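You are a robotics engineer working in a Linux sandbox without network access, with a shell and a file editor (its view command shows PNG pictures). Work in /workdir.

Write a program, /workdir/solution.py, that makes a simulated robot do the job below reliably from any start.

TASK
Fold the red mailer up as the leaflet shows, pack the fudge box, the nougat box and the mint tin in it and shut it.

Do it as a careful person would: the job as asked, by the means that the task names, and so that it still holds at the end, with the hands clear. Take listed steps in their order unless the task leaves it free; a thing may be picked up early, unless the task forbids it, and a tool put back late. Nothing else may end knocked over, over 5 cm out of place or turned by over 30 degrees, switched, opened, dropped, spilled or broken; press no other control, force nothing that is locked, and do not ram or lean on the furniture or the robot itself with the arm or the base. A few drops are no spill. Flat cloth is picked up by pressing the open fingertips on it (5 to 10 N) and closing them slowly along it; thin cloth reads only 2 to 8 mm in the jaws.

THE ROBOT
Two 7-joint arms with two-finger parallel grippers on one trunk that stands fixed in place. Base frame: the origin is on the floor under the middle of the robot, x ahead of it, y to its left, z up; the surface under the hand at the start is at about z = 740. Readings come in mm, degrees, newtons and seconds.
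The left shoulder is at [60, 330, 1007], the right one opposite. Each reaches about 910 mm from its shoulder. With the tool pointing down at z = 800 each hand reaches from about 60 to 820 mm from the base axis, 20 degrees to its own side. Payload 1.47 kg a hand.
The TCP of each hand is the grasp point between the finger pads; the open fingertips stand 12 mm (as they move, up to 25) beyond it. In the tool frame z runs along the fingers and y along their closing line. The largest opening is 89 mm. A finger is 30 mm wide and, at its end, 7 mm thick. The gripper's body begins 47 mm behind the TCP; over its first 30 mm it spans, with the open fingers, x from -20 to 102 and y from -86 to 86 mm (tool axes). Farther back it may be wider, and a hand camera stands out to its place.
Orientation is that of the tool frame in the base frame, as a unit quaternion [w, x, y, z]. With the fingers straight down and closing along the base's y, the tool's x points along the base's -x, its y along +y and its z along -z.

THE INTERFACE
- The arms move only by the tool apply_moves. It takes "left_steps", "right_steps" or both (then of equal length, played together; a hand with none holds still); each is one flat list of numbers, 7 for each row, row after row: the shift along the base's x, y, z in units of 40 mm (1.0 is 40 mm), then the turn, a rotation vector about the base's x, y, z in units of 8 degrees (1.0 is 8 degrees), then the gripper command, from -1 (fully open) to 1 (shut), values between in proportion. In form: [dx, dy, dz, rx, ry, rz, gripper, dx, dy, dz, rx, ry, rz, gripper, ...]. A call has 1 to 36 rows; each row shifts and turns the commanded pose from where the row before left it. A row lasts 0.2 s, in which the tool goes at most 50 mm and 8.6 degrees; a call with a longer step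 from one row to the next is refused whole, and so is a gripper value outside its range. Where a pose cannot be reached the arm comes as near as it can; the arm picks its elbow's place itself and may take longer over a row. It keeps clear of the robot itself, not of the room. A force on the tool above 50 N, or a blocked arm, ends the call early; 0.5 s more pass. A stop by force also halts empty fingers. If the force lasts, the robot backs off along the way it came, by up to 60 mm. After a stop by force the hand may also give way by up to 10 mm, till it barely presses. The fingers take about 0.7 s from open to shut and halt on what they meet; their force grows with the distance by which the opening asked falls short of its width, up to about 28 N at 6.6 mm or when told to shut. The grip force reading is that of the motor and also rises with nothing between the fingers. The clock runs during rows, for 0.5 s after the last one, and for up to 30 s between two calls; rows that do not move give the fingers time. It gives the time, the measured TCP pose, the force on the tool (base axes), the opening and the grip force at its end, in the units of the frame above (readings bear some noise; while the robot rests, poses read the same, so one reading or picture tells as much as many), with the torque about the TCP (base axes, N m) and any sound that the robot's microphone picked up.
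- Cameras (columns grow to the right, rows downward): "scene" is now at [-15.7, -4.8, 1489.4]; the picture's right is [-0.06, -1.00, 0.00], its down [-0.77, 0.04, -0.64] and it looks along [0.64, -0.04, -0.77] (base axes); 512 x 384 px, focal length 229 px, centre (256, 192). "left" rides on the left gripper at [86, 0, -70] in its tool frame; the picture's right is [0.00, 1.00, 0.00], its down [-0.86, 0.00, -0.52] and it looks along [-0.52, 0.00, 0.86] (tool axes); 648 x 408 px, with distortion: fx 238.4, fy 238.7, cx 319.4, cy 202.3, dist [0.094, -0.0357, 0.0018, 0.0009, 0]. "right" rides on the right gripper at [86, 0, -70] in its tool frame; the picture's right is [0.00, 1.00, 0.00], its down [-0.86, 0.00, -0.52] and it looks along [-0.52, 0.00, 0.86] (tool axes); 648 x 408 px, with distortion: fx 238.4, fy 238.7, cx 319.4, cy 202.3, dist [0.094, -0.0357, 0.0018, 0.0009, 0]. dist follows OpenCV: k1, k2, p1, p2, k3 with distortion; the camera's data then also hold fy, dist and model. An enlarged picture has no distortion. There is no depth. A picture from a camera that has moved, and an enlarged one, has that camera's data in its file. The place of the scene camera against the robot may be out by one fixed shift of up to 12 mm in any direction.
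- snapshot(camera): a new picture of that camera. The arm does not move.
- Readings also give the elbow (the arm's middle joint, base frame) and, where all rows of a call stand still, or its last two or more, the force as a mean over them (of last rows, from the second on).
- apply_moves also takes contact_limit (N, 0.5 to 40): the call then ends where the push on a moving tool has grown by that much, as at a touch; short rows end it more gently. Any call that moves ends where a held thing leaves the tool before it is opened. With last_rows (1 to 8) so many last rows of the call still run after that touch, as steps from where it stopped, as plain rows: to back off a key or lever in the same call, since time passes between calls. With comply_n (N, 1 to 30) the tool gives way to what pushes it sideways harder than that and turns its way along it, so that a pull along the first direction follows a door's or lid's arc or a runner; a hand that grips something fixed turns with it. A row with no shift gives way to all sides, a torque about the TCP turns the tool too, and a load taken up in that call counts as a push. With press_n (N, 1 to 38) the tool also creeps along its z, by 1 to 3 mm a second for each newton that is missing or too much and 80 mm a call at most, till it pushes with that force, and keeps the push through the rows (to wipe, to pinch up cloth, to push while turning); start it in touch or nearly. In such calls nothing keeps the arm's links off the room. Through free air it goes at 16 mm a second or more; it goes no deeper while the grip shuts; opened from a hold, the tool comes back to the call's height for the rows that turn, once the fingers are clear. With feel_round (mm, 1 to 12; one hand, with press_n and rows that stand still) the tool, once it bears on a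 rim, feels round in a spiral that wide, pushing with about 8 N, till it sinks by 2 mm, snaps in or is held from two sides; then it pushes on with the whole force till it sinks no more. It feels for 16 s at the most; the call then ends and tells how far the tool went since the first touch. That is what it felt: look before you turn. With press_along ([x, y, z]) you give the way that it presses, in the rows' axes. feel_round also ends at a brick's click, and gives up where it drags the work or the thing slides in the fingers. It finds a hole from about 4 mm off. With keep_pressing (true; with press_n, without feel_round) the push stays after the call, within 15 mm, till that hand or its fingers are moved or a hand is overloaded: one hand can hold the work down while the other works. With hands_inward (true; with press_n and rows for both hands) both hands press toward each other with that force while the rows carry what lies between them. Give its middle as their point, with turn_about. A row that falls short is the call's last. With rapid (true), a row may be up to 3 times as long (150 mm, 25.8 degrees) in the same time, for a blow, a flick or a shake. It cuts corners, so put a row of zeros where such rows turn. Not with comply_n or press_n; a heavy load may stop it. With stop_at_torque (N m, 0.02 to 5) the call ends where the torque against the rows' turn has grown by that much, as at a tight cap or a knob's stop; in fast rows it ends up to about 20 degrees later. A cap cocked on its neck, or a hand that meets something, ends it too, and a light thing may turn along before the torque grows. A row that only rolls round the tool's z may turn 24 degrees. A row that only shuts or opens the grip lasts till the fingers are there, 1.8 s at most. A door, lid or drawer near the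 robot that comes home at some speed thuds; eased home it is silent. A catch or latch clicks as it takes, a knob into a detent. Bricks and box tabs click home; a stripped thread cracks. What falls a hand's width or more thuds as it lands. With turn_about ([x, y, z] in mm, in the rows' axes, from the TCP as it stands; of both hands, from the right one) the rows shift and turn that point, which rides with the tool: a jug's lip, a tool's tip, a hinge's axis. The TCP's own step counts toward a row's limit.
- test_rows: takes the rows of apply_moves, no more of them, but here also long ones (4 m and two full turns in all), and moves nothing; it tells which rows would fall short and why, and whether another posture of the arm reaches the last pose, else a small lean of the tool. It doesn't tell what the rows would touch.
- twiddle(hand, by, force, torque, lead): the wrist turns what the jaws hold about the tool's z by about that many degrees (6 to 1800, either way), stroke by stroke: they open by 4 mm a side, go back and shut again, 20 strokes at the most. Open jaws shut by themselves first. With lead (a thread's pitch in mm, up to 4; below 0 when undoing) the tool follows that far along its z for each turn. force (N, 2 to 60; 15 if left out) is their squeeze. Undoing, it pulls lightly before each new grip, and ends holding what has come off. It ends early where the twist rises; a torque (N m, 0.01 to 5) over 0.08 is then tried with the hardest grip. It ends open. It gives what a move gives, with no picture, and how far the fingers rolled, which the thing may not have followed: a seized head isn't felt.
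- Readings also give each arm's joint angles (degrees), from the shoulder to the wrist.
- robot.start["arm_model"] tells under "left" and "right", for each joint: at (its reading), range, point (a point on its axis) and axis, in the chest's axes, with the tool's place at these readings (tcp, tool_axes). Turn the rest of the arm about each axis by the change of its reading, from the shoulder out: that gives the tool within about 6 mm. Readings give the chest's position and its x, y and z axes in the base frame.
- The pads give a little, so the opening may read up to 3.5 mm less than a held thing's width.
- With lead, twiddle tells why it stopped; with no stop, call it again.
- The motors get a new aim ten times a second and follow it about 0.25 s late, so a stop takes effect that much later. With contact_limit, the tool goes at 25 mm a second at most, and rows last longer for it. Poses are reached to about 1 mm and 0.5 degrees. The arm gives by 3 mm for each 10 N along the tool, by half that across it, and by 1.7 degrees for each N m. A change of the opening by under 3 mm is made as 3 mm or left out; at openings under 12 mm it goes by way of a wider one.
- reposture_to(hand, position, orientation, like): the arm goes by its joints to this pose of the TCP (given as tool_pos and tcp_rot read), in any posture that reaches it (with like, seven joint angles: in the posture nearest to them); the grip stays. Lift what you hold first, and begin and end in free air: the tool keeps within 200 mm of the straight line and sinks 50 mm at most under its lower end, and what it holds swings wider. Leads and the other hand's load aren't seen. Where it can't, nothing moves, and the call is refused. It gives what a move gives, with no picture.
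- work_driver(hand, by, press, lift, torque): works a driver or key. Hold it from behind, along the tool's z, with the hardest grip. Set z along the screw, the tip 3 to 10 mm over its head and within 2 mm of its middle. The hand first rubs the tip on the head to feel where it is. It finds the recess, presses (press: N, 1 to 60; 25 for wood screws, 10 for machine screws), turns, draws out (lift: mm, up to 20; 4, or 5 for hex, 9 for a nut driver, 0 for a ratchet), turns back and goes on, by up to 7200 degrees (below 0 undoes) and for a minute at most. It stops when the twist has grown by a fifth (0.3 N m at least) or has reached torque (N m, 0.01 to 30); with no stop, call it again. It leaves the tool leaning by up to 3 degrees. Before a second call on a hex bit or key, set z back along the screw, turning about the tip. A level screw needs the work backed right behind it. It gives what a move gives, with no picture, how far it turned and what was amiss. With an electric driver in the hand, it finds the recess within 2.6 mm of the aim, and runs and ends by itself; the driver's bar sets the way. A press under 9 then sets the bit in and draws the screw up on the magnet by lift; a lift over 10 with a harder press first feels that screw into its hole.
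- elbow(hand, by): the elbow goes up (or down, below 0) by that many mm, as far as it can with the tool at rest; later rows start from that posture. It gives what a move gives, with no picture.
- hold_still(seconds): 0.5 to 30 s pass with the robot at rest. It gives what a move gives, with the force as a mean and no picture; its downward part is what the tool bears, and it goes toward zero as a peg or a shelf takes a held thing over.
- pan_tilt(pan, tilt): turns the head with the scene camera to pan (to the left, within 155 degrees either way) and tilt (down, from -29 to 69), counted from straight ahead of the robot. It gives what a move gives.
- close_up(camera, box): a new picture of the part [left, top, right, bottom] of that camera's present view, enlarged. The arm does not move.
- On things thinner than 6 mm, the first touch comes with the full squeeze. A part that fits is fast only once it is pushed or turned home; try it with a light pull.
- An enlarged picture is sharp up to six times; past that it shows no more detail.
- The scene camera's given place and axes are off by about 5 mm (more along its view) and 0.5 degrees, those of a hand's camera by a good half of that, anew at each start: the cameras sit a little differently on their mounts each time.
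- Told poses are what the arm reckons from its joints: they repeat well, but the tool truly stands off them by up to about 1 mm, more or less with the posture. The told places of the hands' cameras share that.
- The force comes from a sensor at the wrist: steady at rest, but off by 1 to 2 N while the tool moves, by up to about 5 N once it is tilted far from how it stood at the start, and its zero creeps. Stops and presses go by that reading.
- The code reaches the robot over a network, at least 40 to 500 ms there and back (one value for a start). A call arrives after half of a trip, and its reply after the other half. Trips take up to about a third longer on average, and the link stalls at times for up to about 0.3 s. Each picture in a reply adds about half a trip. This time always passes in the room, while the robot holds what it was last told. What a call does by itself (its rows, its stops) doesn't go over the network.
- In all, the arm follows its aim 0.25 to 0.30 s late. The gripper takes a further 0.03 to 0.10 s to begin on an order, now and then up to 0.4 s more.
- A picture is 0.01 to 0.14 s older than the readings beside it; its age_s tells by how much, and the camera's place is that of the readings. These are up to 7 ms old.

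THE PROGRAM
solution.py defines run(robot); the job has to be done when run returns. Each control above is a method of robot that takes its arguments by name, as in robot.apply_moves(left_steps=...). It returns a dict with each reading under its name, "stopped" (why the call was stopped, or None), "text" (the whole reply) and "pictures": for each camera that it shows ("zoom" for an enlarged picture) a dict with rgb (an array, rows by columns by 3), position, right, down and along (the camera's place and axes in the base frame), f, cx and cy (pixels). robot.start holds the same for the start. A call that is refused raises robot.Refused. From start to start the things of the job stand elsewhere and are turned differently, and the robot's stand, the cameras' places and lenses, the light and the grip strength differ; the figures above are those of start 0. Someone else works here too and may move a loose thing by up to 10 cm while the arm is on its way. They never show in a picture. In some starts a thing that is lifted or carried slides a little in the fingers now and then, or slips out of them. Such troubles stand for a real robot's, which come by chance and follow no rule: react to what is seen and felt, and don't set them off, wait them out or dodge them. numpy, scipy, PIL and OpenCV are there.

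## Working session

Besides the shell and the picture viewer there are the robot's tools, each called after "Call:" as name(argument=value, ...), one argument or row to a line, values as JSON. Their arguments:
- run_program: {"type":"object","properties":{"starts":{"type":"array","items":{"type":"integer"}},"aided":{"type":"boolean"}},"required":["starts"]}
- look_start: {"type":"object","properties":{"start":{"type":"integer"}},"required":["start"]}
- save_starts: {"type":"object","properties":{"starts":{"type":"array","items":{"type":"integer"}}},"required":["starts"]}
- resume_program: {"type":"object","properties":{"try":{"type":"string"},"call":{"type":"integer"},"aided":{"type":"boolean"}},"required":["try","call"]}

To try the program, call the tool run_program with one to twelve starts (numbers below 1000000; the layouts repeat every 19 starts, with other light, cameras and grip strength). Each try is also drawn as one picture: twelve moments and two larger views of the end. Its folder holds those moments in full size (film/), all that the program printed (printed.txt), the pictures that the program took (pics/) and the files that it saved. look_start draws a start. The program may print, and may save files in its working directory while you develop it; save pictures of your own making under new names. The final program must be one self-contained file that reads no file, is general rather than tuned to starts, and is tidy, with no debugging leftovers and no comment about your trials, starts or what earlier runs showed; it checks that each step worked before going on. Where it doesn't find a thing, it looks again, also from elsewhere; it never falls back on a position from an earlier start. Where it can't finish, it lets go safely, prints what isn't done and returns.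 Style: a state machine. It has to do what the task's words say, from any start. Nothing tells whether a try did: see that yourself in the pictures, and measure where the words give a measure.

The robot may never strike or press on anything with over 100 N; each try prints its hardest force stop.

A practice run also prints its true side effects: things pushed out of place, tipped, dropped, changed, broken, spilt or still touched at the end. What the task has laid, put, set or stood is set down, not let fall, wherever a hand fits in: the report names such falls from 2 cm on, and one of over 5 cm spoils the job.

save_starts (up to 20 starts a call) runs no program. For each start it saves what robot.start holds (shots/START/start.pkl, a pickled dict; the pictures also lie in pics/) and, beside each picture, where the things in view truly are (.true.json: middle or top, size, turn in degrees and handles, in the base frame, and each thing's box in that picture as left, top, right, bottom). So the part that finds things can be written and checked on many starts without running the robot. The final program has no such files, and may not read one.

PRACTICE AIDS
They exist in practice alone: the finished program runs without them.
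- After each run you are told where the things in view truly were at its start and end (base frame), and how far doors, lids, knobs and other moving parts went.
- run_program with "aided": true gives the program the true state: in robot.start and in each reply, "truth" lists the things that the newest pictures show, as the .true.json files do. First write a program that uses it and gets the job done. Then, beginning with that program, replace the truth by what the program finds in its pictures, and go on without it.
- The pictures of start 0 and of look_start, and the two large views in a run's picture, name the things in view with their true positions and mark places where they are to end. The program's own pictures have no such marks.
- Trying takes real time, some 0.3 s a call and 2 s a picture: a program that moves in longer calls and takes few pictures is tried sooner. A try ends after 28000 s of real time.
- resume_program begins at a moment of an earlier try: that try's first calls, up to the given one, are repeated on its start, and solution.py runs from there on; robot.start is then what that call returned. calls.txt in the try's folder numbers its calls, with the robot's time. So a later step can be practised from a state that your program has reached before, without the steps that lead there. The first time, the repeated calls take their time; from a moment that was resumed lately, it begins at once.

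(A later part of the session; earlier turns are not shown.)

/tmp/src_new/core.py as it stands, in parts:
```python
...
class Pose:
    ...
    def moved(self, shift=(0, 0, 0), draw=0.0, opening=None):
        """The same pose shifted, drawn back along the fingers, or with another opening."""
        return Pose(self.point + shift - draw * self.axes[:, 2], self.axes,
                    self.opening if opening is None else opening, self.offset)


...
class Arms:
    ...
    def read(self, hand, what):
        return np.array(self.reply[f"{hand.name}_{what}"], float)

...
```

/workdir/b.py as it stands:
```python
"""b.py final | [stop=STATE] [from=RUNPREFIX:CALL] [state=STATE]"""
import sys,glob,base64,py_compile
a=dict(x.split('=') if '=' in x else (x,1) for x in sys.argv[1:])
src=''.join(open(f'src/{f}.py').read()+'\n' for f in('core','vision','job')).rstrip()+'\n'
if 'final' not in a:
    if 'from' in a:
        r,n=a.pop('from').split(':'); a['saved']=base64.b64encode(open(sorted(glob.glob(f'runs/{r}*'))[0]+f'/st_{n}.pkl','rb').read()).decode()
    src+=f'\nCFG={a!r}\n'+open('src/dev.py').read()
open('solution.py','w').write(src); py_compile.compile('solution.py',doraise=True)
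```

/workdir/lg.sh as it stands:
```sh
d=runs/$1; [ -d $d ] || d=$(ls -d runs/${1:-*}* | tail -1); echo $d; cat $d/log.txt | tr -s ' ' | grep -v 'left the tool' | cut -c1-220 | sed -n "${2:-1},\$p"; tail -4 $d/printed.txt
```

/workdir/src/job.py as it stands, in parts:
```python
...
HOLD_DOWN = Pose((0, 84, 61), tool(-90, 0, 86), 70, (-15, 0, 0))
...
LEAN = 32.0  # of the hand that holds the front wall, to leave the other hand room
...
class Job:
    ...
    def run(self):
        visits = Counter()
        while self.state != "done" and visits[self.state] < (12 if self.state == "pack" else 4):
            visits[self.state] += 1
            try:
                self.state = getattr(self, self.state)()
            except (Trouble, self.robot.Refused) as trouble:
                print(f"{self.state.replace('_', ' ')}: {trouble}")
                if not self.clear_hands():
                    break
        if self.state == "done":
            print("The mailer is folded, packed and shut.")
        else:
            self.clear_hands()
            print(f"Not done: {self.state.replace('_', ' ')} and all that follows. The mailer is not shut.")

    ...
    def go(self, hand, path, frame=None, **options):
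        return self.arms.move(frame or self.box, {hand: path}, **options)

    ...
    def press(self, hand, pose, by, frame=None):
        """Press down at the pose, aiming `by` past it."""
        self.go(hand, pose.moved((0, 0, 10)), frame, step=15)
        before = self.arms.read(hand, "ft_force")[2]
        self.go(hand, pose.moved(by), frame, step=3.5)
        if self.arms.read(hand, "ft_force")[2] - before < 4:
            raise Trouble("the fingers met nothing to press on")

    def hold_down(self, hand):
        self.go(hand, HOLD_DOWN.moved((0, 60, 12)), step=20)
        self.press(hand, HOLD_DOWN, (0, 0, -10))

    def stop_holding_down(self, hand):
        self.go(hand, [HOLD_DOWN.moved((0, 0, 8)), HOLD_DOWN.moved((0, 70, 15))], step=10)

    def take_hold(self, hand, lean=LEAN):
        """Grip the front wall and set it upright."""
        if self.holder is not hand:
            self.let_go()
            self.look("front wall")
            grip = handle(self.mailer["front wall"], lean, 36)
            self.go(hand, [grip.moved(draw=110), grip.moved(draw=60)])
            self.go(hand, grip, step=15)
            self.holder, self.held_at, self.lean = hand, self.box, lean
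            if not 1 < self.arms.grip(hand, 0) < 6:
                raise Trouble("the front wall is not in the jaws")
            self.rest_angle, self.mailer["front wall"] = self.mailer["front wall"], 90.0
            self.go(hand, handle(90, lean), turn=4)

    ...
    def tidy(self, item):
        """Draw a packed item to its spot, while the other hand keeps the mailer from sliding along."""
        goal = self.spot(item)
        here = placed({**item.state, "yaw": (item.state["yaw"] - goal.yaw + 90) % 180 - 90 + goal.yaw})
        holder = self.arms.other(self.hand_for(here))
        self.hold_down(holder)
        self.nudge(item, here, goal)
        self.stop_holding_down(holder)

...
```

View /workdir/runs/055_start119/film.png

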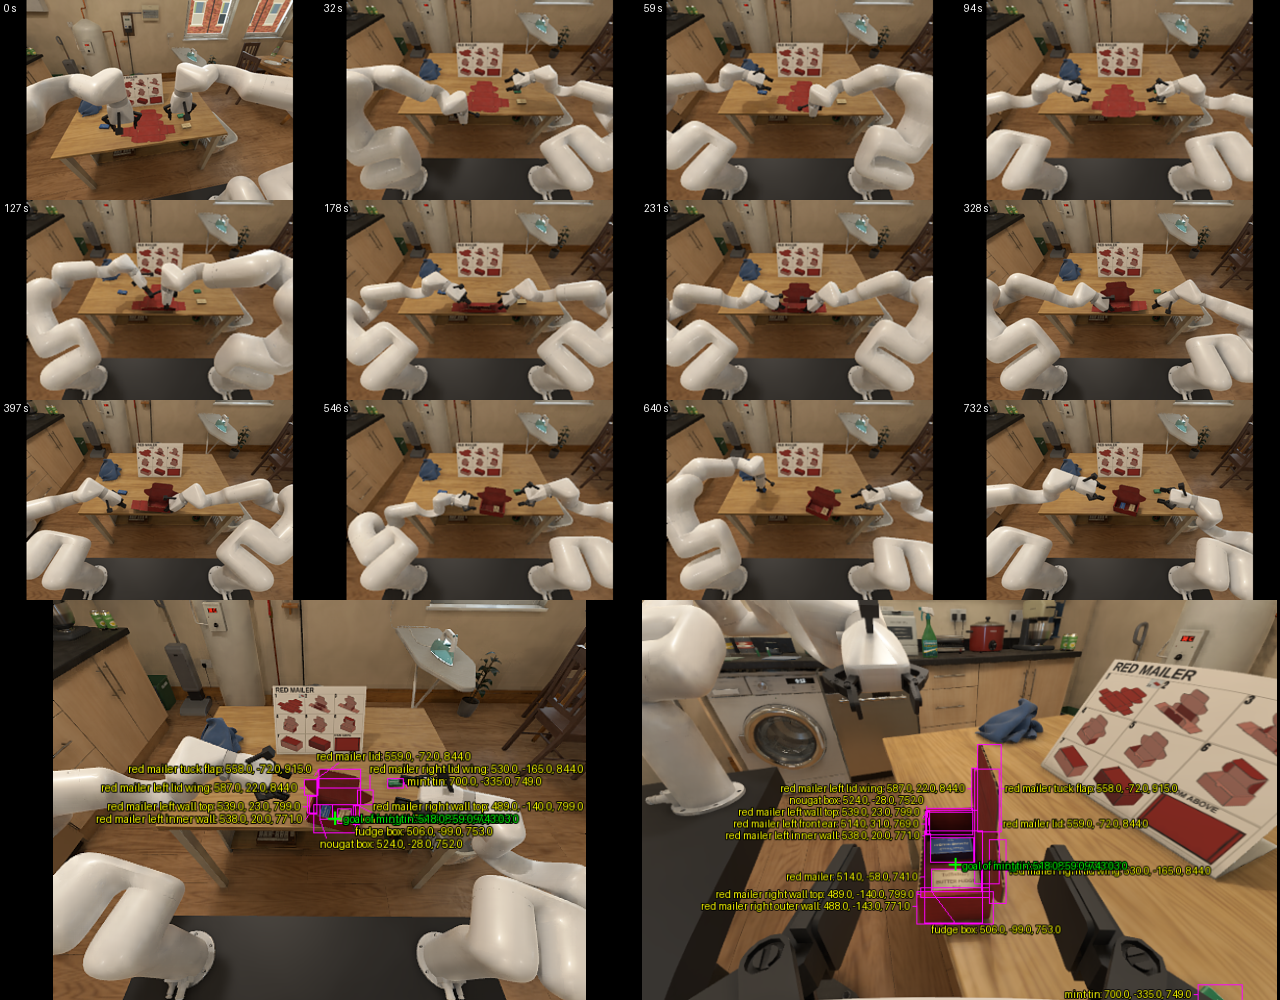

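```bash
cd /workdir && bash lg.sh 055_start124 | awk '/#327 room/{p=1} p' | cut -c1-150 | head -60; echo; grep -h -A12 FOOL runs/055_*/log.txt | grep -E "FOOL|MOVED|look" | cut -c1-80 | head -60
```

```text
#327 room fudge box True [-34.8 39.9 -66.2 -25. ]
#327 room fudge box True [-34.8 39.9 -66.2 -25. ]
#327 room fudge box True [-34.8 39.9 -66.2 -25. ]
== #327 pack t=670
#330 look (486,106,-0.1) sh=0.80 err(1.8,-0.8,-0.1) bw=90 lid=1 | lfe~83/89 liw~90/86 rfe~84/89 rbe~84/89 riw~90/86 0.5s
#330 item nougat box False [571.0, 409.0, 749.0]
#332 item nougat box True (572,409,-44) err(1.3,0.4,0.3) z=749.0 tilt=0
#336 carry left touch False grip 5.9 35.5 tip [ 91.4 299.9 36.6]
SKEW [ -0.4 -11.8 0. ]
FOOL [-24.6 -31.3]
#338 carry left touch None grip 0.0 33.1 tip [-29.3 295.2 41.1]
#338 FAIL Trouble('the nougat box is not in the jaws')
== #342 pack t=699
#345 look (485,106,-0.5) sh=0.63 err(1.2,-0.6,-0.5) bw=87 lid=4/1 | lfe~83/89 liw~90/86 riw~90/86 0.4s
#345 item nougat box False [506.0, 398.0, 749.0]
#347 item nougat box True (507,398,81) err(0.8,-0.0,0.4) z=749.0 tilt=0
#349 item nougat box True (507,398,81) err(1.2,0.2,0.2) z=749.0 tilt=0
#353 carry left touch False grip 5.2 35.5 tip [ 18.2 285.2 35.1]
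#355 look (488,106,-2.8) sh=0.68 err(4.0,-0.6,-2.8) | liw~90/86 0.1s
#357 look (488,107,-2.9) sh=0.65 err(4.4,0.2,-2.9) | liw~90/86 0.1s
#359 look (488,106,-3.0) sh=0.66 err(4.1,-0.6,-3.0) | liw~90/86 0.1s
#361 look (484,107,-0.1) sh=0.63 err(0.4,-0.4,-0.1) | liw~90/86 0.1s
#362 carry left touch False grip 5.0 35.5 tip [-5.7 42.7 80.7]
#364 carry left touch False grip 5.5 35.5 tip [-4. 42.7 12.9]
#368 drift left [ 0.1 -1.1 -1.2] [-0.2 0.1 0.2]
#370 look (486,106,0.0) sh=0.79 err(2.3,0.1,0.0) bw=90 lid=0 | lfe~83/89 liw~90/86 rfe~84/89 rbe~84/89 riw~90/86 0.5s
#370 item nougat box True (488,150,-1) err(0.7,0.9,0.0) z=752.0 tilt=0
#370 room nougat box True [-36.9 39.7 25.1 62.5]
#370 room nougat box True [-36.9 39.7 25.1 62.5]
#370 room nougat box True [-36.9 39.7 25.1 62.5]
== #370 pack t=745
#373 look (486,105,0.1) sh=0.82 err(2.4,-0.7,0.1) bw=90 lid=0 | lfe~83/89 liw~90/86 rfe~84/89 rbe~84/89 riw~90/86 0.4s
#373 item mint tin False None
#375 item mint tin True (631,-200,-85) err(0.4,1.1,2.1) z=749.0 tilt=0
#379 carry right touch False grip 18.3 40.1 tip [143.4 297. 38.7]
FOOL [-29.4 -18. ]
#381 carry right touch None grip 0.1 36.5 tip [-28.6 297.7 38. ]
#381 FAIL Trouble('the mint tin is not in the jaws')
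== #385 pack t=773
#388 look (485,107,-0.1) sh=0.74 err(0.5,0.6,-0.1) bw=88 lid=2 | liw~90/86 rbe~84/89 riw~90/86 0.4s
#388 item mint tin False [557.0, -201.0, 749.0]
#390 item mint tin True (559,-200,-65) err(1.8,1.4,-0.5) z=749.0 tilt=0
#392 item mint tin True (557,-200,-65) err(-0.2,1.2,-0.8) z=749.0 tilt=0
#396 carry right touch False grip 18.4 40.1 tip [ 70.4 300.8 38.1]
#398 look (486,105,-0.6) sh=0.83 err(1.8,-1.1,-0.6) | liw~90/86 rbe~84/89 riw~90/86 0.1s
#400 look (486,105,-0.5) sh=0.82 err(1.8,-1.2,-0.5) | liw~90/86 rbe~84/89 riw~90/86 0.1s
#402 look (486,105,-0.5) sh=0.84 err(1.8,-1.3,-0.5) | liw~90/86 rbe~84/89 riw~90/86 0.1s
#404 look (486,105,-0.6) sh=0.78 err(1.7,-0.6,-0.6) | liw~90/86 riw~90/86 0.1s
#405 carry right touch False grip 18.0 40.1 tip [-5.3 0.8 78.8]
#407 carry right touch False grip 18.9 40.1 tip [-4. 0.4 25.8]
#411 drift left [-1.2 0.8 0. ] [-0.1 0.1 0.1]
#413 look (486,106,0.1) sh=0.82 err(2.1,-0.0,0.1) bw=90 lid=0 | lfe~83/89 liw~90/86 rfe~84/89 rbe~84/89 riw~90/86 0.4s
#413 item mint tin True (491,106,4) err(2.6,-1.3,3.6) z=752.0 tilt=0
#413 room mint tin True [-26.7 35.7 -22.1 21.5]
#413 room mint tin True [-26.7 35.7 -22.1 21.5]
#413 room mint tin True [-26.7 35.7 -22.1 21.5]
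END #413 t=817 lfe=89 liw=86 llw=1 low=90 lwt=94 rbe=89 rfe=89 riw=86 rlw=0 row=90 rwt=94
pack: the fudge box is not in the jaws
pack: the fudge box is not in the jaws
pack: the nougat box is not in the jaws

FOOL [-22.   68.3]
#272 look (423,61,5.0) sh=0.08 err(-25.1,60.7,6.0) | lwt~90/94 liw~90/85 rfe~84/
#272 look (450,-0,-0.8) sh=0.91 err(1.8,-0.5,0.2) | lwt~90/94 liw~90/85 rfe~84/8
#272 MOVED
#274 look (450,-1,-0.8) sh=0.89 err(2.1,-0.9,0.2) | lwt~90/94 liw~90/85 rfe~84/8
#276 look (450,-1,-0.8) sh=0.81 err(2.0,-0.9,0.2) | lwt~90/94 rfe~84/89 riw~90/8
#278 look (450,-1,-0.8) sh=0.91 err(2.1,-0.9,0.2) | lwt~90/94 rfe~84/89 riw~90/8
#280 look (450,-1,-0.8) sh=0.63 err(2.0,-0.7,0.2) | lwt~90/94 liw~90/85 riw~90/8
#290 look (450,0,-0.6) sh=0.89 err(1.8,0.2,0.4) bw=89 lid=1 | lfe~83/89 lwt~90/9
FOOL [ -9.4 -49. ]
#360 look (481,-172,-27.9) sh=0.63 err(-10.6,-19.0,0.1) | lfe~83/89 liw~90/85 rw
#360 MOVED
#362 look (491,-153,-27.6) sh=0.96 err(-1.2,0.3,0.4) | lfe~83/89 liw~90/85 rwt~9
#362 MOVED
#364 look (491,-153,-27.6) sh=0.96 err(-1.1,0.3,0.4) | lfe~83/89 liw~90/85 rwt~9
#366 look (491,-153,-27.5) sh=0.99 err(-1.3,0.3,0.5) | lfe~83/89 liw~90/85 rwt~9
#368 look (491,-153,-27.6) sh=0.97 err(-1.2,0.4,0.4) | lfe~83/89 liw~90/85 rwt~9
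#370 look (491,-153,-27.5) sh=0.90 err(-1.2,0.2,0.5) | liw~90/85 rwt~90/94 0.1s
#379 look (491,-153,-27.5) sh=0.93 err(-1.1,-0.1,0.5) bw=89 lid=0/-0 | lfe~83/89
FOOL [ 6.2 68.1]
#270 look (489,143,-2.3) sh=0.24 err(4.7,36.8,-2.3) bw=90/89 lid=4/1 | rfe~84/89
#270 look (485,106,-0.1) sh=0.74 err(1.3,0.3,-0.1) bw=89/89 lid=1/1 | rfe~84/89 
#280 look (486,104,-0.1) sh=0.75 err(2.1,-2.1,-0.1) | liw~90/86 rfe~84/89 rbe~84
#282 look (486,104,-0.1) sh=0.79 err(2.0,-2.0,-0.1) | rfe~84/89 rbe~84/89 riw~90
FOOL [-24.6 -31.3]
#345 look (485,106,-0.5) sh=0.63 err(1.2,-0.6,-0.5) bw=87 lid=4/1 | lfe~83/89 li
#355 look (488,106,-2.8) sh=0.68 err(4.0,-0.6,-2.8) | liw~90/86 0.1s
#357 look (488,107,-2.9) sh=0.65 err(4.4,0.2,-2.9) | liw~90/86 0.1s
#359 look (488,106,-3.0) sh=0.66 err(4.1,-0.6,-3.0) | liw~90/86 0.1s
FOOL [-29.4 -18. ]
#388 look (485,107,-0.1) sh=0.74 err(0.5,0.6,-0.1) bw=88 lid=2 | liw~90/86 rbe~8
#398 look (486,105,-0.6) sh=0.83 err(1.8,-1.1,-0.6) | liw~90/86 rbe~84/89 riw~90
#400 look (486,105,-0.5) sh=0.82 err(1.8,-1.2,-0.5) | liw~90/86 rbe~84/89 riw~90
#402 look (486,105,-0.5) sh=0.84 err(1.8,-1.3,-0.5) | liw~90/86 rbe~84/89 riw~90
```

```bash
cd /workdir && for s in 113 115 119 120 121 122 123; do echo "== $s"; grep -E "== .* pack|SKEW|room" runs/055_start$s/log.txt | head -5; done
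```

```text
== 113
== #101 make_room t=209
== #242 pack t=465
SKEW [-5.7 16.2  0. ]
#268 room fudge box False [-39.6  35.  -42.4  -1.3]
== #275 pack t=517
== 115
== #94 make_room t=200
== #247 pack t=480
== #261 pack t=501
SKEW [-0.9 19.4  0. ]
#290 room fudge box False [-34.9  39.1 -44.   -3.9]
== 119
== #101 make_room t=208
== #241 pack t=455
SKEW [-5.4  9.5  0. ]
#267 room fudge box False [-40.3  33.8 -52.5 -12.4]
== #274 pack t=504
== 120
== #110 make_room t=221
== #261 pack t=486
SKEW [-3.8  7.7  0. ]
#288 room fudge box False [-40.5  33.7 -55.7 -15.3]
== #295 pack t=537
== 121
== #101 make_room t=230
== #253 pack t=542
SKEW [-2.  16.6  0. ]
#280 room fudge box False [-38.8  35.4 -45.8  -5.5]
== #287 pack t=604
== 122
== #96 make_room t=235
== #246 pack t=556
SKEW [-0.4 13.4  0. ]
#273 room fudge box False [-38.3  35.9 -51.8 -11.4]
== #280 pack t=622
== 123
== #110 make_room t=251
== #261 pack t=572
== #275 pack t=597
SKEW [-3.2 14.9  0. ]
#302 room fudge box False [-36.5  38.2 -45.7  -4.4]
```

```bash
cd /workdir && python3 - <<'E'
s=open('src/job.py').read()
old=s[s.index("    def hold_down(self, hand):"):s.index("    def take_hold(self, hand, lean=LEAN):")]
new='''    def hold_down(self, hand):
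        """Press on a side's top. A wing that isn't folded yet leaves room only toward the front."""
        pose = HOLD_DOWN if self.mailer.get(f"{hand.name} wing", 0) > 70 else HOLD_DOWN.moved((-16, 0, 0), opening=32)
        self.go(hand, pose.moved((0, 60, 12)), step=20)
        self.press(hand, pose, (0, 0, -10))
        return pose

    def stop_holding_down(self, hand, pose):
        self.go(hand, [pose.moved((0, 0, 8)), pose.moved((0, 70, 15))], step=10)

'''
s=s.replace(old,new)
assert s.count("self.hold_down(holder)")==3 and s.count("self.stop_holding_down(holder)")==3
s=s.replace("self.hold_down(holder)","hold = self.hold_down(holder)").replace("self.stop_holding_down(holder)","self.stop_holding_down(holder, hold)")
old='''        while self.state != "done" and visits[self.state] < (12 if self.state == "pack" else 4):
            visits[self.state] += 1
'''
new='''        while self.state != "done" and visits[self.state, len(self.packed)] < (7 if self.state == "pack" else 4):
            visits[self.state, len(self.packed)] += 1
'''
assert old in s
s=s.replace(old,new)
open('src/job.py','w').write(s)
E
python3 b.py skew=1
```

```text
(no output)
```

Call:
run_program(
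  starts=[113,115,119,120,121,122,123,125],
  aided=true,
)

```text
start 113: the program ran to its end; ended at 777 s after 418 calls; force stops 0; side effects: none; picture: runs/056_start113/film.png
truly, at the start (base frame, mm): red mailer middle [518.0, 127.0, 741.0], turned -64.0 degrees; fudge box middle [493.0, -278.0, 750.0], turned -96.0 degrees; red mailer inside top [522.0, 128.0, 743.0], turned -64.0 degrees; nougat box middle [550.0, 366.0, 749.0], turned 1.0 degrees; mint tin middle [575.0, -259.0, 749.0], turned -102.0 degrees; red mailer left wall top middle [454.0, 262.0, 741.0], turned to -0.0 degrees (shut 90.0, open 0.0); red mailer left outer wall middle [468.0, 232.0, 741.0], turned to -0.0 degrees (shut 90.0, open 0.0); red mailer left inner wall middle [440.0, 290.0, 741.0], turned to -0.0 degrees (shut 90.0, open 0.0); red mailer left front ear middle [406.0, 189.0, 741.0], turned to -0.0 degrees (shut 90.0, open 0.0); red mailer left back ear middle [540.0, 253.0, 741.0], turned to 0.0 degrees (shut 90.0, open 0.0); red mailer right front ear middle [497.0, 0.0, 741.0], turned to -0.0 degrees (shut 90.0, open 0.0); red mailer left lid wing middle [610.0, 279.0, 741.0], turned to 0.0 degrees (shut 90.0, open 0.0); red mailer front wall middle [451.0, 94.0, 741.0], turned to 0.0 degrees (shut 90.0, open 0.0); red mailer back wall middle [587.0, 159.0, 741.0], turned to -0.0 degrees (shut 90.0, open 0.0); red mailer right inner wall middle [597.0, -37.0, 741.0], turned to -0.0 degrees (shut 90.0, open 0.0); red mailer right wall top middle [583.0, -9.0, 741.0], turned to -0.0 degrees (shut 90.0, open 0.0)
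truly, at the end (base frame, mm): red mailer right wall top middle [437.0, -56.0, 799.0], turned to 94.2 degrees (shut 90.0, open 0.0); red mailer left wall top middle [437.0, 114.0, 799.0], turned to 94.0 degrees (shut 90.0, open 0.0); red mailer right outer wall middle [437.0, -59.0, 771.0], turned to 89.5 degrees (shut 90.0, open 0.0); red mailer left outer wall middle [437.0, 118.0, 771.0], turned to 89.5 degrees (shut 90.0, open 0.0); red mailer right inner wall middle [437.0, -52.0, 771.0], turned to 85.0 degrees (shut 90.0, open 0.0); red mailer right lid wing middle [438.0, -46.0, 777.0], turned to 95.8 degrees (shut 90.0, open 0.0); red mailer left lid wing middle [439.0, 105.0, 777.0], turned to 93.3 degrees (shut 90.0, open 0.0); red mailer left inner wall middle [437.0, 111.0, 771.0], turned to 85.3 degrees (shut 90.0, open 0.0); red mailer lid middle [437.0, 29.0, 797.0], turned to 91.5 degrees (shut 90.0, open 0.0); red mailer front wall middle [390.0, 29.0, 770.0], turned to 89.2 degrees (shut 90.0, open 0.0); red mailer tuck flap middle [393.0, 29.0, 770.0], turned to 88.1 degrees (shut 90.0, open 0.0); red mailer back wall middle [483.0, 29.0, 771.0], turned to 91.2 degrees (shut 90.0, open 0.0)
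truly, parts that move: red mailer left wall top turns from 90 (shut) to 0 (open) degrees: -0 at the start, -0 to 99.3 on the way, 94 at the end; red mailer left outer wall turns from 90 (shut) to 0 (open) degrees: -0 at the start, -0 to 90.5 on the way, 89.5 at the end; red mailer left inner wall turns from 90 (shut) to 0 (open) degrees: -0 at the start, -0 to 109.6 on the way, 85.3 at the end; red mailer left front ear turns from 90 (shut) to 0 (open) degrees: -0 at the start, -0.4 to 150.9 on the way, 89.4 at the end; red mailer left back ear turns from 90 (shut) to 0 (open) degrees: 0 at the start, -27.8 to 141.1 on the way, 89.4 at the end; red mailer right front ear turns from 90 (shut) to 0 (open) degrees: -0 at the start, -0.4 to 153.6 on the way, 89.4 at the end; red mailer left lid wing turns from 90 (shut) to 0 (open) degrees: 0 at the start, 0 to 160.3 on the way, 93.3 at the end; red mailer front wall turns from 90 (shut) to 0 (open) degrees: 0 at the start, 0 to 134.3 on the way, 89.2 at the end
The mailer is folded, packed and shut.

start 115: the program ran to its end; ended at 833 s after 446 calls; force stops 0; side effects: none; picture: runs/056_start115/film.png
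truly, at the start (base frame, mm): red mailer middle [399.0, 102.0, 741.0], turned -100.0 degrees; fudge box middle [413.0, -302.0, 750.0], turned -68.0 degrees; red mailer inside top [402.0, 102.0, 743.0], turned -100.0 degrees; nougat box middle [461.0, 348.0, 749.0], turned 115.0 degrees; mint tin middle [484.0, -297.0, 749.0], turned -87.0 degrees; red mailer right inner wall middle [367.0, -76.0, 741.0], turned to -0.0 degrees (shut 90.0, open 0.0); red mailer right wall top middle [372.0, -45.0, 741.0], turned to -0.0 degrees (shut 90.0, open 0.0); red mailer right back ear middle [453.0, -14.0, 741.0], turned to 0.0 degrees (shut 90.0, open 0.0); red mailer right outer wall middle [378.0, -13.0, 741.0], turned to -0.0 degrees (shut 90.0, open 0.0); red mailer right lid wing middle [528.0, -20.0, 741.0], turned to 0.0 degrees (shut 90.0, open 0.0); red mailer right front ear middle [307.0, 12.0, 741.0], turned to -0.0 degrees (shut 90.0, open 0.0); red mailer back wall middle [473.0, 89.0, 741.0], turned to -0.0 degrees (shut 90.0, open 0.0); red mailer left outer wall middle [419.0, 218.0, 741.0], turned to -0.0 degrees (shut 90.0, open 0.0); red mailer left wall top middle [425.0, 250.0, 741.0], turned to -0.0 degrees (shut 90.0, open 0.0); red mailer lid middle [546.0, 76.0, 741.0], turned to -0.0 degrees (shut 90.0, open 0.0); red mailer left front ear middle [344.0, 219.0, 741.0], turned to -0.0 degrees (shut 90.0, open 0.0)
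truly, at the end (base frame, mm): red mailer left wall top middle [454.0, 85.0, 799.0], turned to 94.1 degrees (shut 90.0, open 0.0); red mailer right wall top middle [453.0, -85.0, 799.0], turned to 93.6 degrees (shut 90.0, open 0.0); red mailer left outer wall middle [454.0, 89.0, 771.0], turned to 89.5 degrees (shut 90.0, open 0.0); red mailer right outer wall middle [453.0, -88.0, 771.0], turned to 89.5 degrees (shut 90.0, open 0.0); red mailer left lid wing middle [456.0, 76.0, 777.0], turned to 92.2 degrees (shut 90.0, open 0.0); red mailer left inner wall middle [454.0, 81.0, 771.0], turned to 85.2 degrees (shut 90.0, open 0.0); red mailer right inner wall middle [453.0, -81.0, 771.0], turned to 85.7 degrees (shut 90.0, open 0.0); red mailer right lid wing middle [455.0, -75.0, 777.0], turned to 95.2 degrees (shut 90.0, open 0.0); red mailer lid middle [454.0, 0.0, 797.0], turned to 91.5 degrees (shut 90.0, open 0.0); red mailer front wall middle [407.0, 0.0, 770.0], turned to 89.2 degrees (shut 90.0, open 0.0); red mailer tuck flap middle [410.0, 0.0, 770.0], turned to 88.1 degrees (shut 90.0, open 0.0); red mailer back wall middle [500.0, 0.0, 771.0], turned to 91.2 degrees (shut 90.0, open 0.0); mailer leaflet middle [800.0, 98.0, 873.0], turned -95.0 degrees
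truly, parts that move: red mailer right inner wall turns from 90 (shut) to 0 (open) degrees: -0 at the start, -0 to 109.6 on the way, 85.7 at the end; red mailer right wall top turns from 90 (shut) to 0 (open) degrees: -0 at the start, -0.5 to 99.2 on the way, 93.6 at the end; red mailer right back ear turns from 90 (shut) to 0 (open) degrees: 0 at the start, -36 to 155.7 on the way, 89.4 at the end; red mailer right outer wall turns from 90 (shut) to 0 (open) degrees: -0 at the start, -0 to 90.5 on the way, 89.5 at the end; red mailer right lid wing turns from 90 (shut) to 0 (open) degrees: 0 at the start, -0.6 to 163.1 on the way, 95.2 at the end; red mailer right front ear turns from 90 (shut) to 0 (open) degrees: -0 at the start, -4.3 to 148.5 on the way, 89.4 at the end; red mailer back wall turns from 90 (shut) to 0 (open) degrees: -0 at the start, -1.1 to 150.3 on the way, 91.2 at the end; red mailer left outer wall turns from 90 (shut) to 0 (open) degrees: -0 at the start, -0 to 90.5 on the way, 89.5 at the end
pack: the nougat box is not in the jaws
The mailer is folded, packed and shut.

start 119: the program ran to its end; ended at 771 s after 416 calls; force stops 0; side effects: none; picture: runs/056_start119/film.png
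truly, at the start (base frame, mm): red mailer middle [591.0, -35.0, 741.0], turned -94.0 degrees; fudge box middle [580.0, -343.0, 750.0], turned -88.0 degrees; red mailer inside top [595.0, -35.0, 743.0], turned -94.0 degrees; nougat box middle [678.0, 312.0, 749.0], turned -101.0 degrees; mint tin middle [700.0, -335.0, 749.0], turned -85.0 degrees; red mailer right front ear middle [509.0, -134.0, 741.0], turned to -0.0 degrees (shut 90.0, open 0.0); red mailer right inner wall middle [577.0, -216.0, 741.0], turned to -0.0 degrees (shut 90.0, open 0.0); red mailer right wall top middle [579.0, -184.0, 741.0], turned to -0.0 degrees (shut 90.0, open 0.0); red mailer left front ear middle [525.0, 76.0, 741.0], turned to -0.0 degrees (shut 90.0, open 0.0); red mailer right outer wall middle [582.0, -152.0, 741.0], turned to -0.0 degrees (shut 90.0, open 0.0); red mailer front wall middle [516.0, -29.0, 741.0], turned to 0.0 degrees (shut 90.0, open 0.0); red mailer left outer wall middle [600.0, 82.0, 741.0], turned to -0.0 degrees (shut 90.0, open 0.0); red mailer left wall top middle [603.0, 115.0, 741.0], turned to -0.0 degrees (shut 90.0, open 0.0); red mailer left inner wall middle [605.0, 146.0, 741.0], turned to -0.0 degrees (shut 90.0, open 0.0); red mailer right back ear middle [656.0, -145.0, 741.0], turned to 0.0 degrees (shut 90.0, open 0.0); red mailer back wall middle [666.0, -41.0, 741.0], turned to -0.0 degrees (shut 90.0, open 0.0)
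truly, at the end (base frame, mm): red mailer right wall top middle [529.0, -83.0, 799.0], turned to 94.1 degrees (shut 90.0, open 0.0); red mailer left wall top middle [529.0, 87.0, 799.0], turned to 93.6 degrees (shut 90.0, open 0.0); red mailer right outer wall middle [529.0, -86.0, 771.0], turned to 89.5 degrees (shut 90.0, open 0.0); red mailer left outer wall middle [529.0, 91.0, 771.0], turned to 89.5 degrees (shut 90.0, open 0.0); red mailer right lid wing middle [531.0, -73.0, 777.0], turned to 93.8 degrees (shut 90.0, open 0.0); red mailer right inner wall middle [529.0, -79.0, 771.0], turned to 85.2 degrees (shut 90.0, open 0.0); red mailer left inner wall middle [529.0, 84.0, 771.0], turned to 85.7 degrees (shut 90.0, open 0.0); red mailer left lid wing middle [531.0, 77.0, 777.0], turned to 95.7 degrees (shut 90.0, open 0.0); red mailer lid middle [530.0, 2.0, 797.0], turned to 91.5 degrees (shut 90.0, open 0.0); red mailer front wall middle [482.0, 2.0, 770.0], turned to 89.2 degrees (shut 90.0, open 0.0); red mailer tuck flap middle [485.0, 2.0, 770.0], turned to 88.0 degrees (shut 90.0, open 0.0); red mailer back wall middle [575.0, 2.0, 771.0], turned to 91.2 degrees (shut 90.0, open 0.0)
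truly, parts that move: red mailer right front ear turns from 90 (shut) to 0 (open) degrees: -0 at the start, -1.4 to 151.1 on the way, 89.4 at the end; red mailer right inner wall turns from 90 (shut) to 0 (open) degrees: -0 at the start, -0.1 to 105.8 on the way, 85.2 at the end; red mailer right wall top turns from 90 (shut) to 0 (open) degrees: -0 at the start, -0 to 98.9 on the way, 94.1 at the end; red mailer left front ear turns from 90 (shut) to 0 (open) degrees: -0 at the start, -1.4 to 150.6 on the way, 89.4 at the end; red mailer right outer wall turns from 90 (shut) to 0 (open) degrees: -0 at the start, -0 to 90.4 on the way, 89.5 at the end; red mailer front wall turns from 90 (shut) to 0 (open) degrees: 0 at the start, 0 to 135 on the way, 89.2 at the end; red mailer left outer wall turns from 90 (shut) to 0 (open) degrees: -0 at the start, -0 to 90.5 on the way, 89.5 at the end; red mailer left wall top turns from 90 (shut) to 0 (open) degrees: -0 at the start, -0.2 to 99.2 on the way, 93.6 at the end
The mailer is folded, packed and shut.

start 120: the program ran to its end; ended at 819 s after 445 calls; force stops 0; side effects: none; picture: runs/056_start120/film.png
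truly, at the start (base frame, mm): red mailer middle [401.0, 128.0, 741.0], turned -112.0 degrees; fudge box middle [401.0, -189.0, 750.0], turned -92.0 degrees; red mailer inside top [405.0, 126.0, 743.0], turned -112.0 degrees; nougat box middle [439.0, 406.0, 749.0], turned -97.0 degrees; mint tin middle [473.0, -203.0, 749.0], turned -75.0 degrees; red mailer right inner wall middle [334.0, -40.0, 741.0], turned to -0.0 degrees (shut 90.0, open 0.0); red mailer right wall top middle [345.0, -11.0, 741.0], turned to -0.0 degrees (shut 90.0, open 0.0); red mailer right back ear middle [431.0, 3.0, 741.0], turned to 0.0 degrees (shut 90.0, open 0.0); red mailer right outer wall middle [357.0, 19.0, 741.0], turned to -0.0 degrees (shut 90.0, open 0.0); red mailer right lid wing middle [503.0, -19.0, 741.0], turned to 0.0 degrees (shut 90.0, open 0.0); red mailer right front ear middle [294.0, 58.0, 741.0], turned to -0.0 degrees (shut 90.0, open 0.0); red mailer back wall middle [472.0, 100.0, 741.0], turned to -0.0 degrees (shut 90.0, open 0.0); red mailer lid middle [540.0, 72.0, 741.0], turned to -0.0 degrees (shut 90.0, open 0.0); red mailer front wall middle [332.0, 156.0, 741.0], turned to 0.0 degrees (shut 90.0, open 0.0); red mailer tuck flap middle [605.0, 46.0, 741.0], turned to -0.0 degrees (shut 90.0, open 0.0)
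truly, at the end (base frame, mm): red mailer middle [476.0, 94.0, 741.0], turned -92.0 degrees; red mailer left wall top middle [479.0, 180.0, 799.0], turned to 94.2 degrees (shut 90.0, open 0.0); red mailer right wall top middle [472.0, 9.0, 799.0], turned to 93.0 degrees (shut 90.0, open 0.0); red mailer left lid wing middle [476.0, 170.0, 791.0], turned to 92.7 degrees (shut 90.0, open 0.0); red mailer right lid wing middle [470.0, 18.0, 791.0], turned to 92.5 degrees (shut 90.0, open 0.0); red mailer left outer wall middle [480.0, 183.0, 771.0], turned to 89.5 degrees (shut 90.0, open 0.0); red mailer right outer wall middle [472.0, 6.0, 771.0], turned to 89.5 degrees (shut 90.0, open 0.0); red mailer lid middle [478.0, 94.0, 811.0], turned to 74.0 degrees (shut 90.0, open 0.0); red mailer tuck flap middle [434.0, 96.0, 798.0], turned to 102.0 degrees (shut 90.0, open 0.0); red mailer front wall middle [429.0, 96.0, 770.0], turned to 89.8 degrees (shut 90.0, open 0.0); red mailer back wall middle [522.0, 92.0, 771.0], turned to 90.7 degrees (shut 90.0, open 0.0); mailer leaflet middle [784.0, 163.0, 873.0], turned -90.0 degrees
truly, parts that move: red mailer right inner wall turns from 90 (shut) to 0 (open) degrees: -0 at the start, -0 to 108 on the way, 86.3 at the end; red mailer right wall top turns from 90 (shut) to 0 (open) degrees: -0 at the start, -0.3 to 98.6 on the way, 93 at the end; red mailer right back ear turns from 90 (shut) to 0 (open) degrees: 0 at the start, -30.4 to 152.9 on the way, 89.4 at the end; red mailer right outer wall turns from 90 (shut) to 0 (open) degrees: -0 at the start, -0 to 90.5 on the way, 89.5 at the end; red mailer right lid wing turns from 90 (shut) to 0 (open) degrees: 0 at the start, -0.2 to 161 on the way, 92.5 at the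 end; red mailer right front ear turns from 90 (shut) to 0 (open) degrees: -0 at the start, -3.9 to 150.7 on the way, 89.4 at the end; red mailer back wall turns from 90 (shut) to 0 (open) degrees: -0 at the start, -1.3 to 148.9 on the way, 90.7 at the end; red mailer lid turns from 90 (shut) to 0 (open) degrees: -0 at the start, -0.5 to 75.1 on the way, 74 at the end
The mailer is folded, packed and shut.

start 121: the program ran to its end; ended at 915 s after 437 calls; force stops 0; side effects: none; picture: runs/056_start121/film.png
truly, at the start (base frame, mm): red mailer middle [529.0, 65.0, 741.0], turned -79.0 degrees; fudge box middle [484.0, -205.0, 750.0], turned -111.0 degrees; red mailer inside top [533.0, 66.0, 743.0], turned -79.0 degrees; nougat box middle [534.0, 370.0, 749.0], turned 127.0 degrees; mint tin middle [576.0, -227.0, 749.0], turned -102.0 degrees; red mailer left front ear middle [436.0, 155.0, 741.0], turned to -0.0 degrees (shut 90.0, open 0.0); red mailer left wall top middle [501.0, 213.0, 741.0], turned to -0.0 degrees (shut 90.0, open 0.0); red mailer left inner wall middle [495.0, 244.0, 741.0], turned to -0.0 degrees (shut 90.0, open 0.0); red mailer left outer wall middle [507.0, 181.0, 741.0], turned to -0.0 degrees (shut 90.0, open 0.0); red mailer right front ear middle [476.0, -52.0, 741.0], turned to -0.0 degrees (shut 90.0, open 0.0); red mailer front wall middle [455.0, 51.0, 741.0], turned to 0.0 degrees (shut 90.0, open 0.0); red mailer left back ear middle [582.0, 182.0, 741.0], turned to 0.0 degrees (shut 90.0, open 0.0); red mailer right wall top middle [557.0, -82.0, 741.0], turned to -0.0 degrees (shut 90.0, open 0.0); red mailer right inner wall middle [563.0, -113.0, 741.0], turned to -0.0 degrees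 (shut 90.0, open 0.0); red mailer right outer wall middle [551.0, -50.0, 741.0], turned to -0.0 degrees (shut 90.0, open 0.0); red mailer back wall middle [603.0, 80.0, 741.0], turned to -0.0 degrees (shut 90.0, open 0.0)
truly, at the end (base frame, mm): red mailer right wall top middle [467.0, -4.0, 799.0], turned to 94.8 degrees (shut 90.0, open 0.0); red mailer left wall top middle [466.0, 167.0, 799.0], turned to 94.1 degrees (shut 90.0, open 0.0); red mailer right outer wall middle [467.0, -7.0, 771.0], turned to 89.5 degrees (shut 90.0, open 0.0); red mailer left outer wall middle [466.0, 170.0, 771.0], turned to 89.5 degrees (shut 90.0, open 0.0); red mailer right inner wall middle [467.0, 0.0, 771.0], turned to 84.4 degrees (shut 90.0, open 0.0); red mailer left inner wall middle [466.0, 163.0, 771.0], turned to 85.2 degrees (shut 90.0, open 0.0); red mailer left lid wing middle [468.0, 157.0, 777.0], turned to 94.8 degrees (shut 90.0, open 0.0); red mailer right lid wing middle [469.0, 7.0, 777.0], turned to 96.5 degrees (shut 90.0, open 0.0); red mailer lid middle [467.0, 82.0, 797.0], turned to 91.5 degrees (shut 90.0, open 0.0); red mailer front wall middle [420.0, 81.0, 770.0], turned to 89.2 degrees (shut 90.0, open 0.0); red mailer tuck flap middle [423.0, 81.0, 770.0], turned to 88.0 degrees (shut 90.0, open 0.0); red mailer back wall middle [512.0, 82.0, 771.0], turned to 91.2 degrees (shut 90.0, open 0.0)
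truly, parts that move: red mailer left front ear turns from 90 (shut) to 0 (open) degrees: -0 at the start, -2.8 to 151 on the way, 89.4 at the end; red mailer left wall top turns from 90 (shut) to 0 (open) degrees: -0 at the start, -0 to 99.5 on the way, 94.1 at the end; red mailer left inner wall turns from 90 (shut) to 0 (open) degrees: -0 at the start, -0 to 108.8 on the way, 85.2 at the end; red mailer left outer wall turns from 90 (shut) to 0 (open) degrees: -0 at the start, -0 to 90.5 on the way, 89.5 at the end; red mailer right front ear turns from 90 (shut) to 0 (open) degrees: -0 at the start, -2.8 to 150.4 on the way, 89.4 at the end; red mailer front wall turns from 90 (shut) to 0 (open) degrees: 0 at the start, 0 to 135.9 on the way, 89.2 at the end; red mailer left back ear turns from 90 (shut) to 0 (open) degrees: 0 at the start, -29.7 to 147.5 on the way, 89.4 at the end; red mailer right wall top turns from 90 (shut) to 0 (open) degrees: -0 at the start, -0.3 to 99.5 on the way, 94.8 at the end
The mailer is folded, packed and shut.

start 122: the program ran to its end; ended at 964 s after 431 calls; force stops 0; side effects: none; picture: runs/056_start122/film.png
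truly, at the start (base frame, mm): red mailer middle [439.0, 17.0, 741.0], turned -86.0 degrees; fudge box middle [455.0, -304.0, 750.0], turned -104.0 degrees; red mailer inside top [443.0, 17.0, 743.0], turned -86.0 degrees; nougat box middle [525.0, 245.0, 749.0], turned -11.0 degrees; mint tin middle [522.0, -293.0, 749.0], turned -88.0 degrees; red mailer left front ear middle [358.0, 116.0, 741.0], turned to -0.0 degrees (shut 90.0, open 0.0); red mailer left outer wall middle [430.0, 134.0, 741.0], turned to -0.0 degrees (shut 90.0, open 0.0); red mailer left wall top middle [428.0, 167.0, 741.0], turned to -0.0 degrees (shut 90.0, open 0.0); red mailer front wall middle [364.0, 11.0, 741.0], turned to 0.0 degrees (shut 90.0, open 0.0); red mailer left inner wall middle [426.0, 198.0, 741.0], turned to -0.0 degrees (shut 90.0, open 0.0); red mailer left back ear middle [505.0, 127.0, 741.0], turned to 0.0 degrees (shut 90.0, open 0.0); red mailer right inner wall middle [453.0, -164.0, 741.0], turned to -0.0 degrees (shut 90.0, open 0.0); red mailer right wall top middle [451.0, -132.0, 741.0], turned to -0.0 degrees (shut 90.0, open 0.0); red mailer back wall middle [515.0, 23.0, 741.0], turned to -0.0 degrees (shut 90.0, open 0.0); red mailer right front ear middle [374.0, -93.0, 741.0], turned to -0.0 degrees (shut 90.0, open 0.0); red mailer right outer wall middle [448.0, -100.0, 741.0], turned to -0.0 degrees (shut 90.0, open 0.0)
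truly, at the end (base frame, mm): red mailer left wall top middle [447.0, 67.0, 799.0], turned to 94.7 degrees (shut 90.0, open 0.0); red mailer right wall top middle [453.0, -103.0, 799.0], turned to 93.6 degrees (shut 90.0, open 0.0); red mailer left outer wall middle [447.0, 70.0, 771.0], turned to 89.5 degrees (shut 90.0, open 0.0); red mailer right outer wall middle [453.0, -107.0, 771.0], turned to 89.5 degrees (shut 90.0, open 0.0); red mailer left inner wall middle [448.0, 63.0, 771.0], turned to 84.6 degrees (shut 90.0, open 0.0); red mailer left lid wing middle [449.0, 56.0, 777.0], turned to 96.6 degrees (shut 90.0, open 0.0); red mailer right inner wall middle [453.0, -100.0, 771.0], turned to 85.6 degrees (shut 90.0, open 0.0); red mailer right lid wing middle [454.0, -93.0, 777.0], turned to 95.2 degrees (shut 90.0, open 0.0); red mailer lid middle [450.0, -18.0, 797.0], turned to 91.5 degrees (shut 90.0, open 0.0); red mailer front wall middle [403.0, -20.0, 770.0], turned to 89.2 degrees (shut 90.0, open 0.0); red mailer tuck flap middle [406.0, -20.0, 770.0], turned to 88.0 degrees (shut 90.0, open 0.0); red mailer back wall middle [496.0, -17.0, 771.0], turned to 91.2 degrees (shut 90.0, open 0.0)
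truly, parts that move: red mailer left front ear turns from 90 (shut) to 0 (open) degrees: -0 at the start, -2.1 to 151.3 on the way, 89.4 at the end; red mailer left outer wall turns from 90 (shut) to 0 (open) degrees: -0 at the start, -0 to 90.5 on the way, 89.5 at the end; red mailer left wall top turns from 90 (shut) to 0 (open) degrees: -0 at the start, -0.3 to 99.4 on the way, 94.7 at the end; red mailer front wall turns from 90 (shut) to 0 (open) degrees: 0 at the start, 0 to 135.5 on the way, 89.2 at the end; red mailer left inner wall turns from 90 (shut) to 0 (open) degrees: -0 at the start, -0 to 104.7 on the way, 84.6 at the end; red mailer left back ear turns from 90 (shut) to 0 (open) degrees: 0 at the start, -45.8 to 149.6 on the way, 89.4 at the end; red mailer right inner wall turns from 90 (shut) to 0 (open) degrees: -0 at the start, -0 to 109.4 on the way, 85.6 at the end; red mailer right wall top turns from 90 (shut) to 0 (open) degrees: -0 at the start, -0 to 99 on the way, 93.6 at the end
The mailer is folded, packed and shut.

start 123: the program ran to its end; ended at 970 s after 453 calls; force stops 0; side effects: none; picture: runs/056_start123/film.png
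truly, at the start (base frame, mm): red mailer middle [544.0, 131.0, 741.0], turned -73.0 degrees; fudge box middle [481.0, -186.0, 750.0], turned -91.0 degrees; red mailer inside top [548.0, 132.0, 743.0], turned -73.0 degrees; nougat box middle [580.0, 400.0, 749.0], turned -35.0 degrees; mint tin middle [604.0, -176.0, 749.0], turned -75.0 degrees; red mailer left front ear middle [442.0, 209.0, 741.0], turned to -0.0 degrees (shut 90.0, open 0.0); red mailer left inner wall middle [490.0, 304.0, 741.0], turned to -0.0 degrees (shut 90.0, open 0.0); red mailer left wall top middle [499.0, 274.0, 741.0], turned to -0.0 degrees (shut 90.0, open 0.0); red mailer right front ear middle [505.0, 9.0, 741.0], turned to -0.0 degrees (shut 90.0, open 0.0); red mailer left outer wall middle [509.0, 243.0, 741.0], turned to -0.0 degrees (shut 90.0, open 0.0); red mailer front wall middle [472.0, 109.0, 741.0], turned to 0.0 degrees (shut 90.0, open 0.0); red mailer right wall top middle [589.0, -12.0, 741.0], turned to -0.0 degrees (shut 90.0, open 0.0); red mailer right inner wall middle [599.0, -42.0, 741.0], turned to -0.0 degrees (shut 90.0, open 0.0); red mailer right outer wall middle [579.0, 19.0, 741.0], turned to -0.0 degrees (shut 90.0, open 0.0); red mailer left back ear middle [583.0, 254.0, 741.0], turned to 0.0 degrees (shut 90.0, open 0.0); red mailer back wall middle [616.0, 154.0, 741.0], turned to -0.0 degrees (shut 90.0, open 0.0)
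truly, at the end (base frame, mm): red mailer left wall top middle [476.0, 197.0, 799.0], turned to 94.1 degrees (shut 90.0, open 0.0); red mailer right wall top middle [475.0, 27.0, 799.0], turned to 93.8 degrees (shut 90.0, open 0.0); red mailer left outer wall middle [476.0, 200.0, 771.0], turned to 89.5 degrees (shut 90.0, open 0.0); red mailer right outer wall middle [475.0, 23.0, 771.0], turned to 89.5 degrees (shut 90.0, open 0.0); red mailer left lid wing middle [478.0, 187.0, 777.0], turned to 93.6 degrees (shut 90.0, open 0.0); red mailer left inner wall middle [476.0, 193.0, 771.0], turned to 85.1 degrees (shut 90.0, open 0.0); red mailer right inner wall middle [475.0, 30.0, 771.0], turned to 85.5 degrees (shut 90.0, open 0.0); red mailer right lid wing middle [477.0, 37.0, 777.0], turned to 96.3 degrees (shut 90.0, open 0.0); red mailer lid middle [476.0, 112.0, 797.0], turned to 91.5 degrees (shut 90.0, open 0.0); red mailer front wall middle [429.0, 112.0, 770.0], turned to 89.2 degrees (shut 90.0, open 0.0); red mailer tuck flap middle [432.0, 112.0, 770.0], turned to 88.1 degrees (shut 90.0, open 0.0); red mailer back wall middle [521.0, 112.0, 771.0], turned to 91.2 degrees (shut 90.0, open 0.0)
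truly, parts that move: red mailer left front ear turns from 90 (shut) to 0 (open) degrees: -0 at the start, -3.2 to 150 on the way, 89.4 at the end; red mailer left inner wall turns from 90 (shut) to 0 (open) degrees: -0 at the start, -0 to 109.6 on the way, 85.1 at the end; red mailer left wall top turns from 90 (shut) to 0 (open) degrees: -0 at the start, -0 to 99.4 on the way, 94.1 at the end; red mailer right front ear turns from 90 (shut) to 0 (open) degrees: -0 at the start, -3.2 to 152 on the way, 89.4 at the end; red mailer left outer wall turns from 90 (shut) to 0 (open) degrees: -0 at the start, -0 to 90.5 on the way, 89.5 at the end; red mailer front wall turns from 90 (shut) to 0 (open) degrees: 0 at the start, 0 to 136.1 on the way, 89.2 at the end; red mailer right wall top turns from 90 (shut) to 0 (open) degrees: -0 at the start, -0.3 to 99.3 on the way, 93.8 at the end; red mailer right inner wall turns from 90 (shut) to 0 (open) degrees: -0 at the start, -0 to 109.6 on the way, 85.5 at the end
pack: the nougat box is not in the jaws
The mailer is folded, packed and shut.

start 125: the program ran to its end; ended at 900 s after 457 calls; force stops 0; side effects: none; picture: runs/056_start125/film.png
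truly, at the start (base frame, mm): red mailer middle [409.0, 70.0, 741.0], turned -67.0 degrees; fudge box middle [411.0, -195.0, 750.0], turned -106.0 degrees; red mailer inside top [413.0, 71.0, 743.0], turned -67.0 degrees; nougat box middle [438.0, 388.0, 749.0], turned 122.0 degrees; mint tin middle [487.0, -201.0, 749.0], turned -96.0 degrees; red mailer right inner wall middle [479.0, -97.0, 741.0], turned to -0.0 degrees (shut 90.0, open 0.0); red mailer right wall top middle [467.0, -68.0, 741.0], turned to -0.0 degrees (shut 90.0, open 0.0); red mailer right outer wall middle [455.0, -39.0, 741.0], turned to -0.0 degrees (shut 90.0, open 0.0); red mailer right front ear middle [382.0, -56.0, 741.0], turned to -0.0 degrees (shut 90.0, open 0.0); red mailer right back ear middle [518.0, 2.0, 741.0], turned to 0.0 degrees (shut 90.0, open 0.0); red mailer left lid wing middle [508.0, 218.0, 741.0], turned to 0.0 degrees (shut 90.0, open 0.0); red mailer front wall middle [340.0, 41.0, 741.0], turned to 0.0 degrees (shut 90.0, open 0.0); red mailer tuck flap middle [611.0, 155.0, 741.0], turned to -0.0 degrees (shut 90.0, open 0.0); red mailer right lid wing middle [584.0, 38.0, 741.0], turned to 0.0 degrees (shut 90.0, open 0.0); red mailer left back ear middle [436.0, 195.0, 741.0], turned to 0.0 degrees (shut 90.0, open 0.0); red mailer back wall middle [479.0, 99.0, 741.0], turned to -0.0 degrees (shut 90.0, open 0.0)
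truly, at the end (base frame, mm): red mailer left wall top middle [469.0, 178.0, 799.0], turned to 94.1 degrees (shut 90.0, open 0.0); red mailer right wall top middle [471.0, 7.0, 799.0], turned to 93.6 degrees (shut 90.0, open 0.0); red mailer left outer wall middle [469.0, 181.0, 771.0], turned to 89.5 degrees (shut 90.0, open 0.0); red mailer right outer wall middle [471.0, 4.0, 771.0], turned to 89.5 degrees (shut 90.0, open 0.0); red mailer left inner wall middle [469.0, 174.0, 771.0], turned to 85.1 degrees (shut 90.0, open 0.0); red mailer left lid wing middle [471.0, 167.0, 777.0], turned to 95.7 degrees (shut 90.0, open 0.0); red mailer right inner wall middle [471.0, 11.0, 771.0], turned to 85.7 degrees (shut 90.0, open 0.0); red mailer right lid wing middle [473.0, 17.0, 777.0], turned to 95.2 degrees (shut 90.0, open 0.0); red mailer lid middle [470.0, 92.0, 797.0], turned to 91.5 degrees (shut 90.0, open 0.0); red mailer front wall middle [423.0, 92.0, 770.0], turned to 89.2 degrees (shut 90.0, open 0.0); red mailer tuck flap middle [426.0, 92.0, 770.0], turned to 88.1 degrees (shut 90.0, open 0.0); red mailer back wall middle [516.0, 93.0, 771.0], turned to 91.2 degrees (shut 90.0, open 0.0); mailer leaflet middle [784.0, 73.0, 873.0], turned -87.0 degrees
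truly, parts that move: red mailer right inner wall turns from 90 (shut) to 0 (open) degrees: -0 at the start, -0 to 109.6 on the way, 85.7 at the end; red mailer right wall top turns from 90 (shut) to 0 (open) degrees: -0 at the start, -0.3 to 99.2 on the way, 93.6 at the end; red mailer right outer wall turns from 90 (shut) to 0 (open) degrees: -0 at the start, -0 to 90.5 on the way, 89.5 at the end; red mailer right front ear turns from 90 (shut) to 0 (open) degrees: -0 at the start, -3.2 to 146.2 on the way, 89.4 at the end; red mailer right back ear turns from 90 (shut) to 0 (open) degrees: 0 at the start, -33.6 to 156.2 on the way, 89.4 at the end; red mailer left lid wing turns from 90 (shut) to 0 (open) degrees: 0 at the start, 0 to 163.7 on the way, 95.7 at the end; red mailer front wall turns from 90 (shut) to 0 (open) degrees: 0 at the start, 0 to 136.2 on the way, 89.2 at the end; red mailer tuck flap turns from 90 (shut) to 0 (open) degrees: -0 at the start, -0 to 116.5 on the way, 88.1 at the end
The mailer is folded, packed and shut.
```

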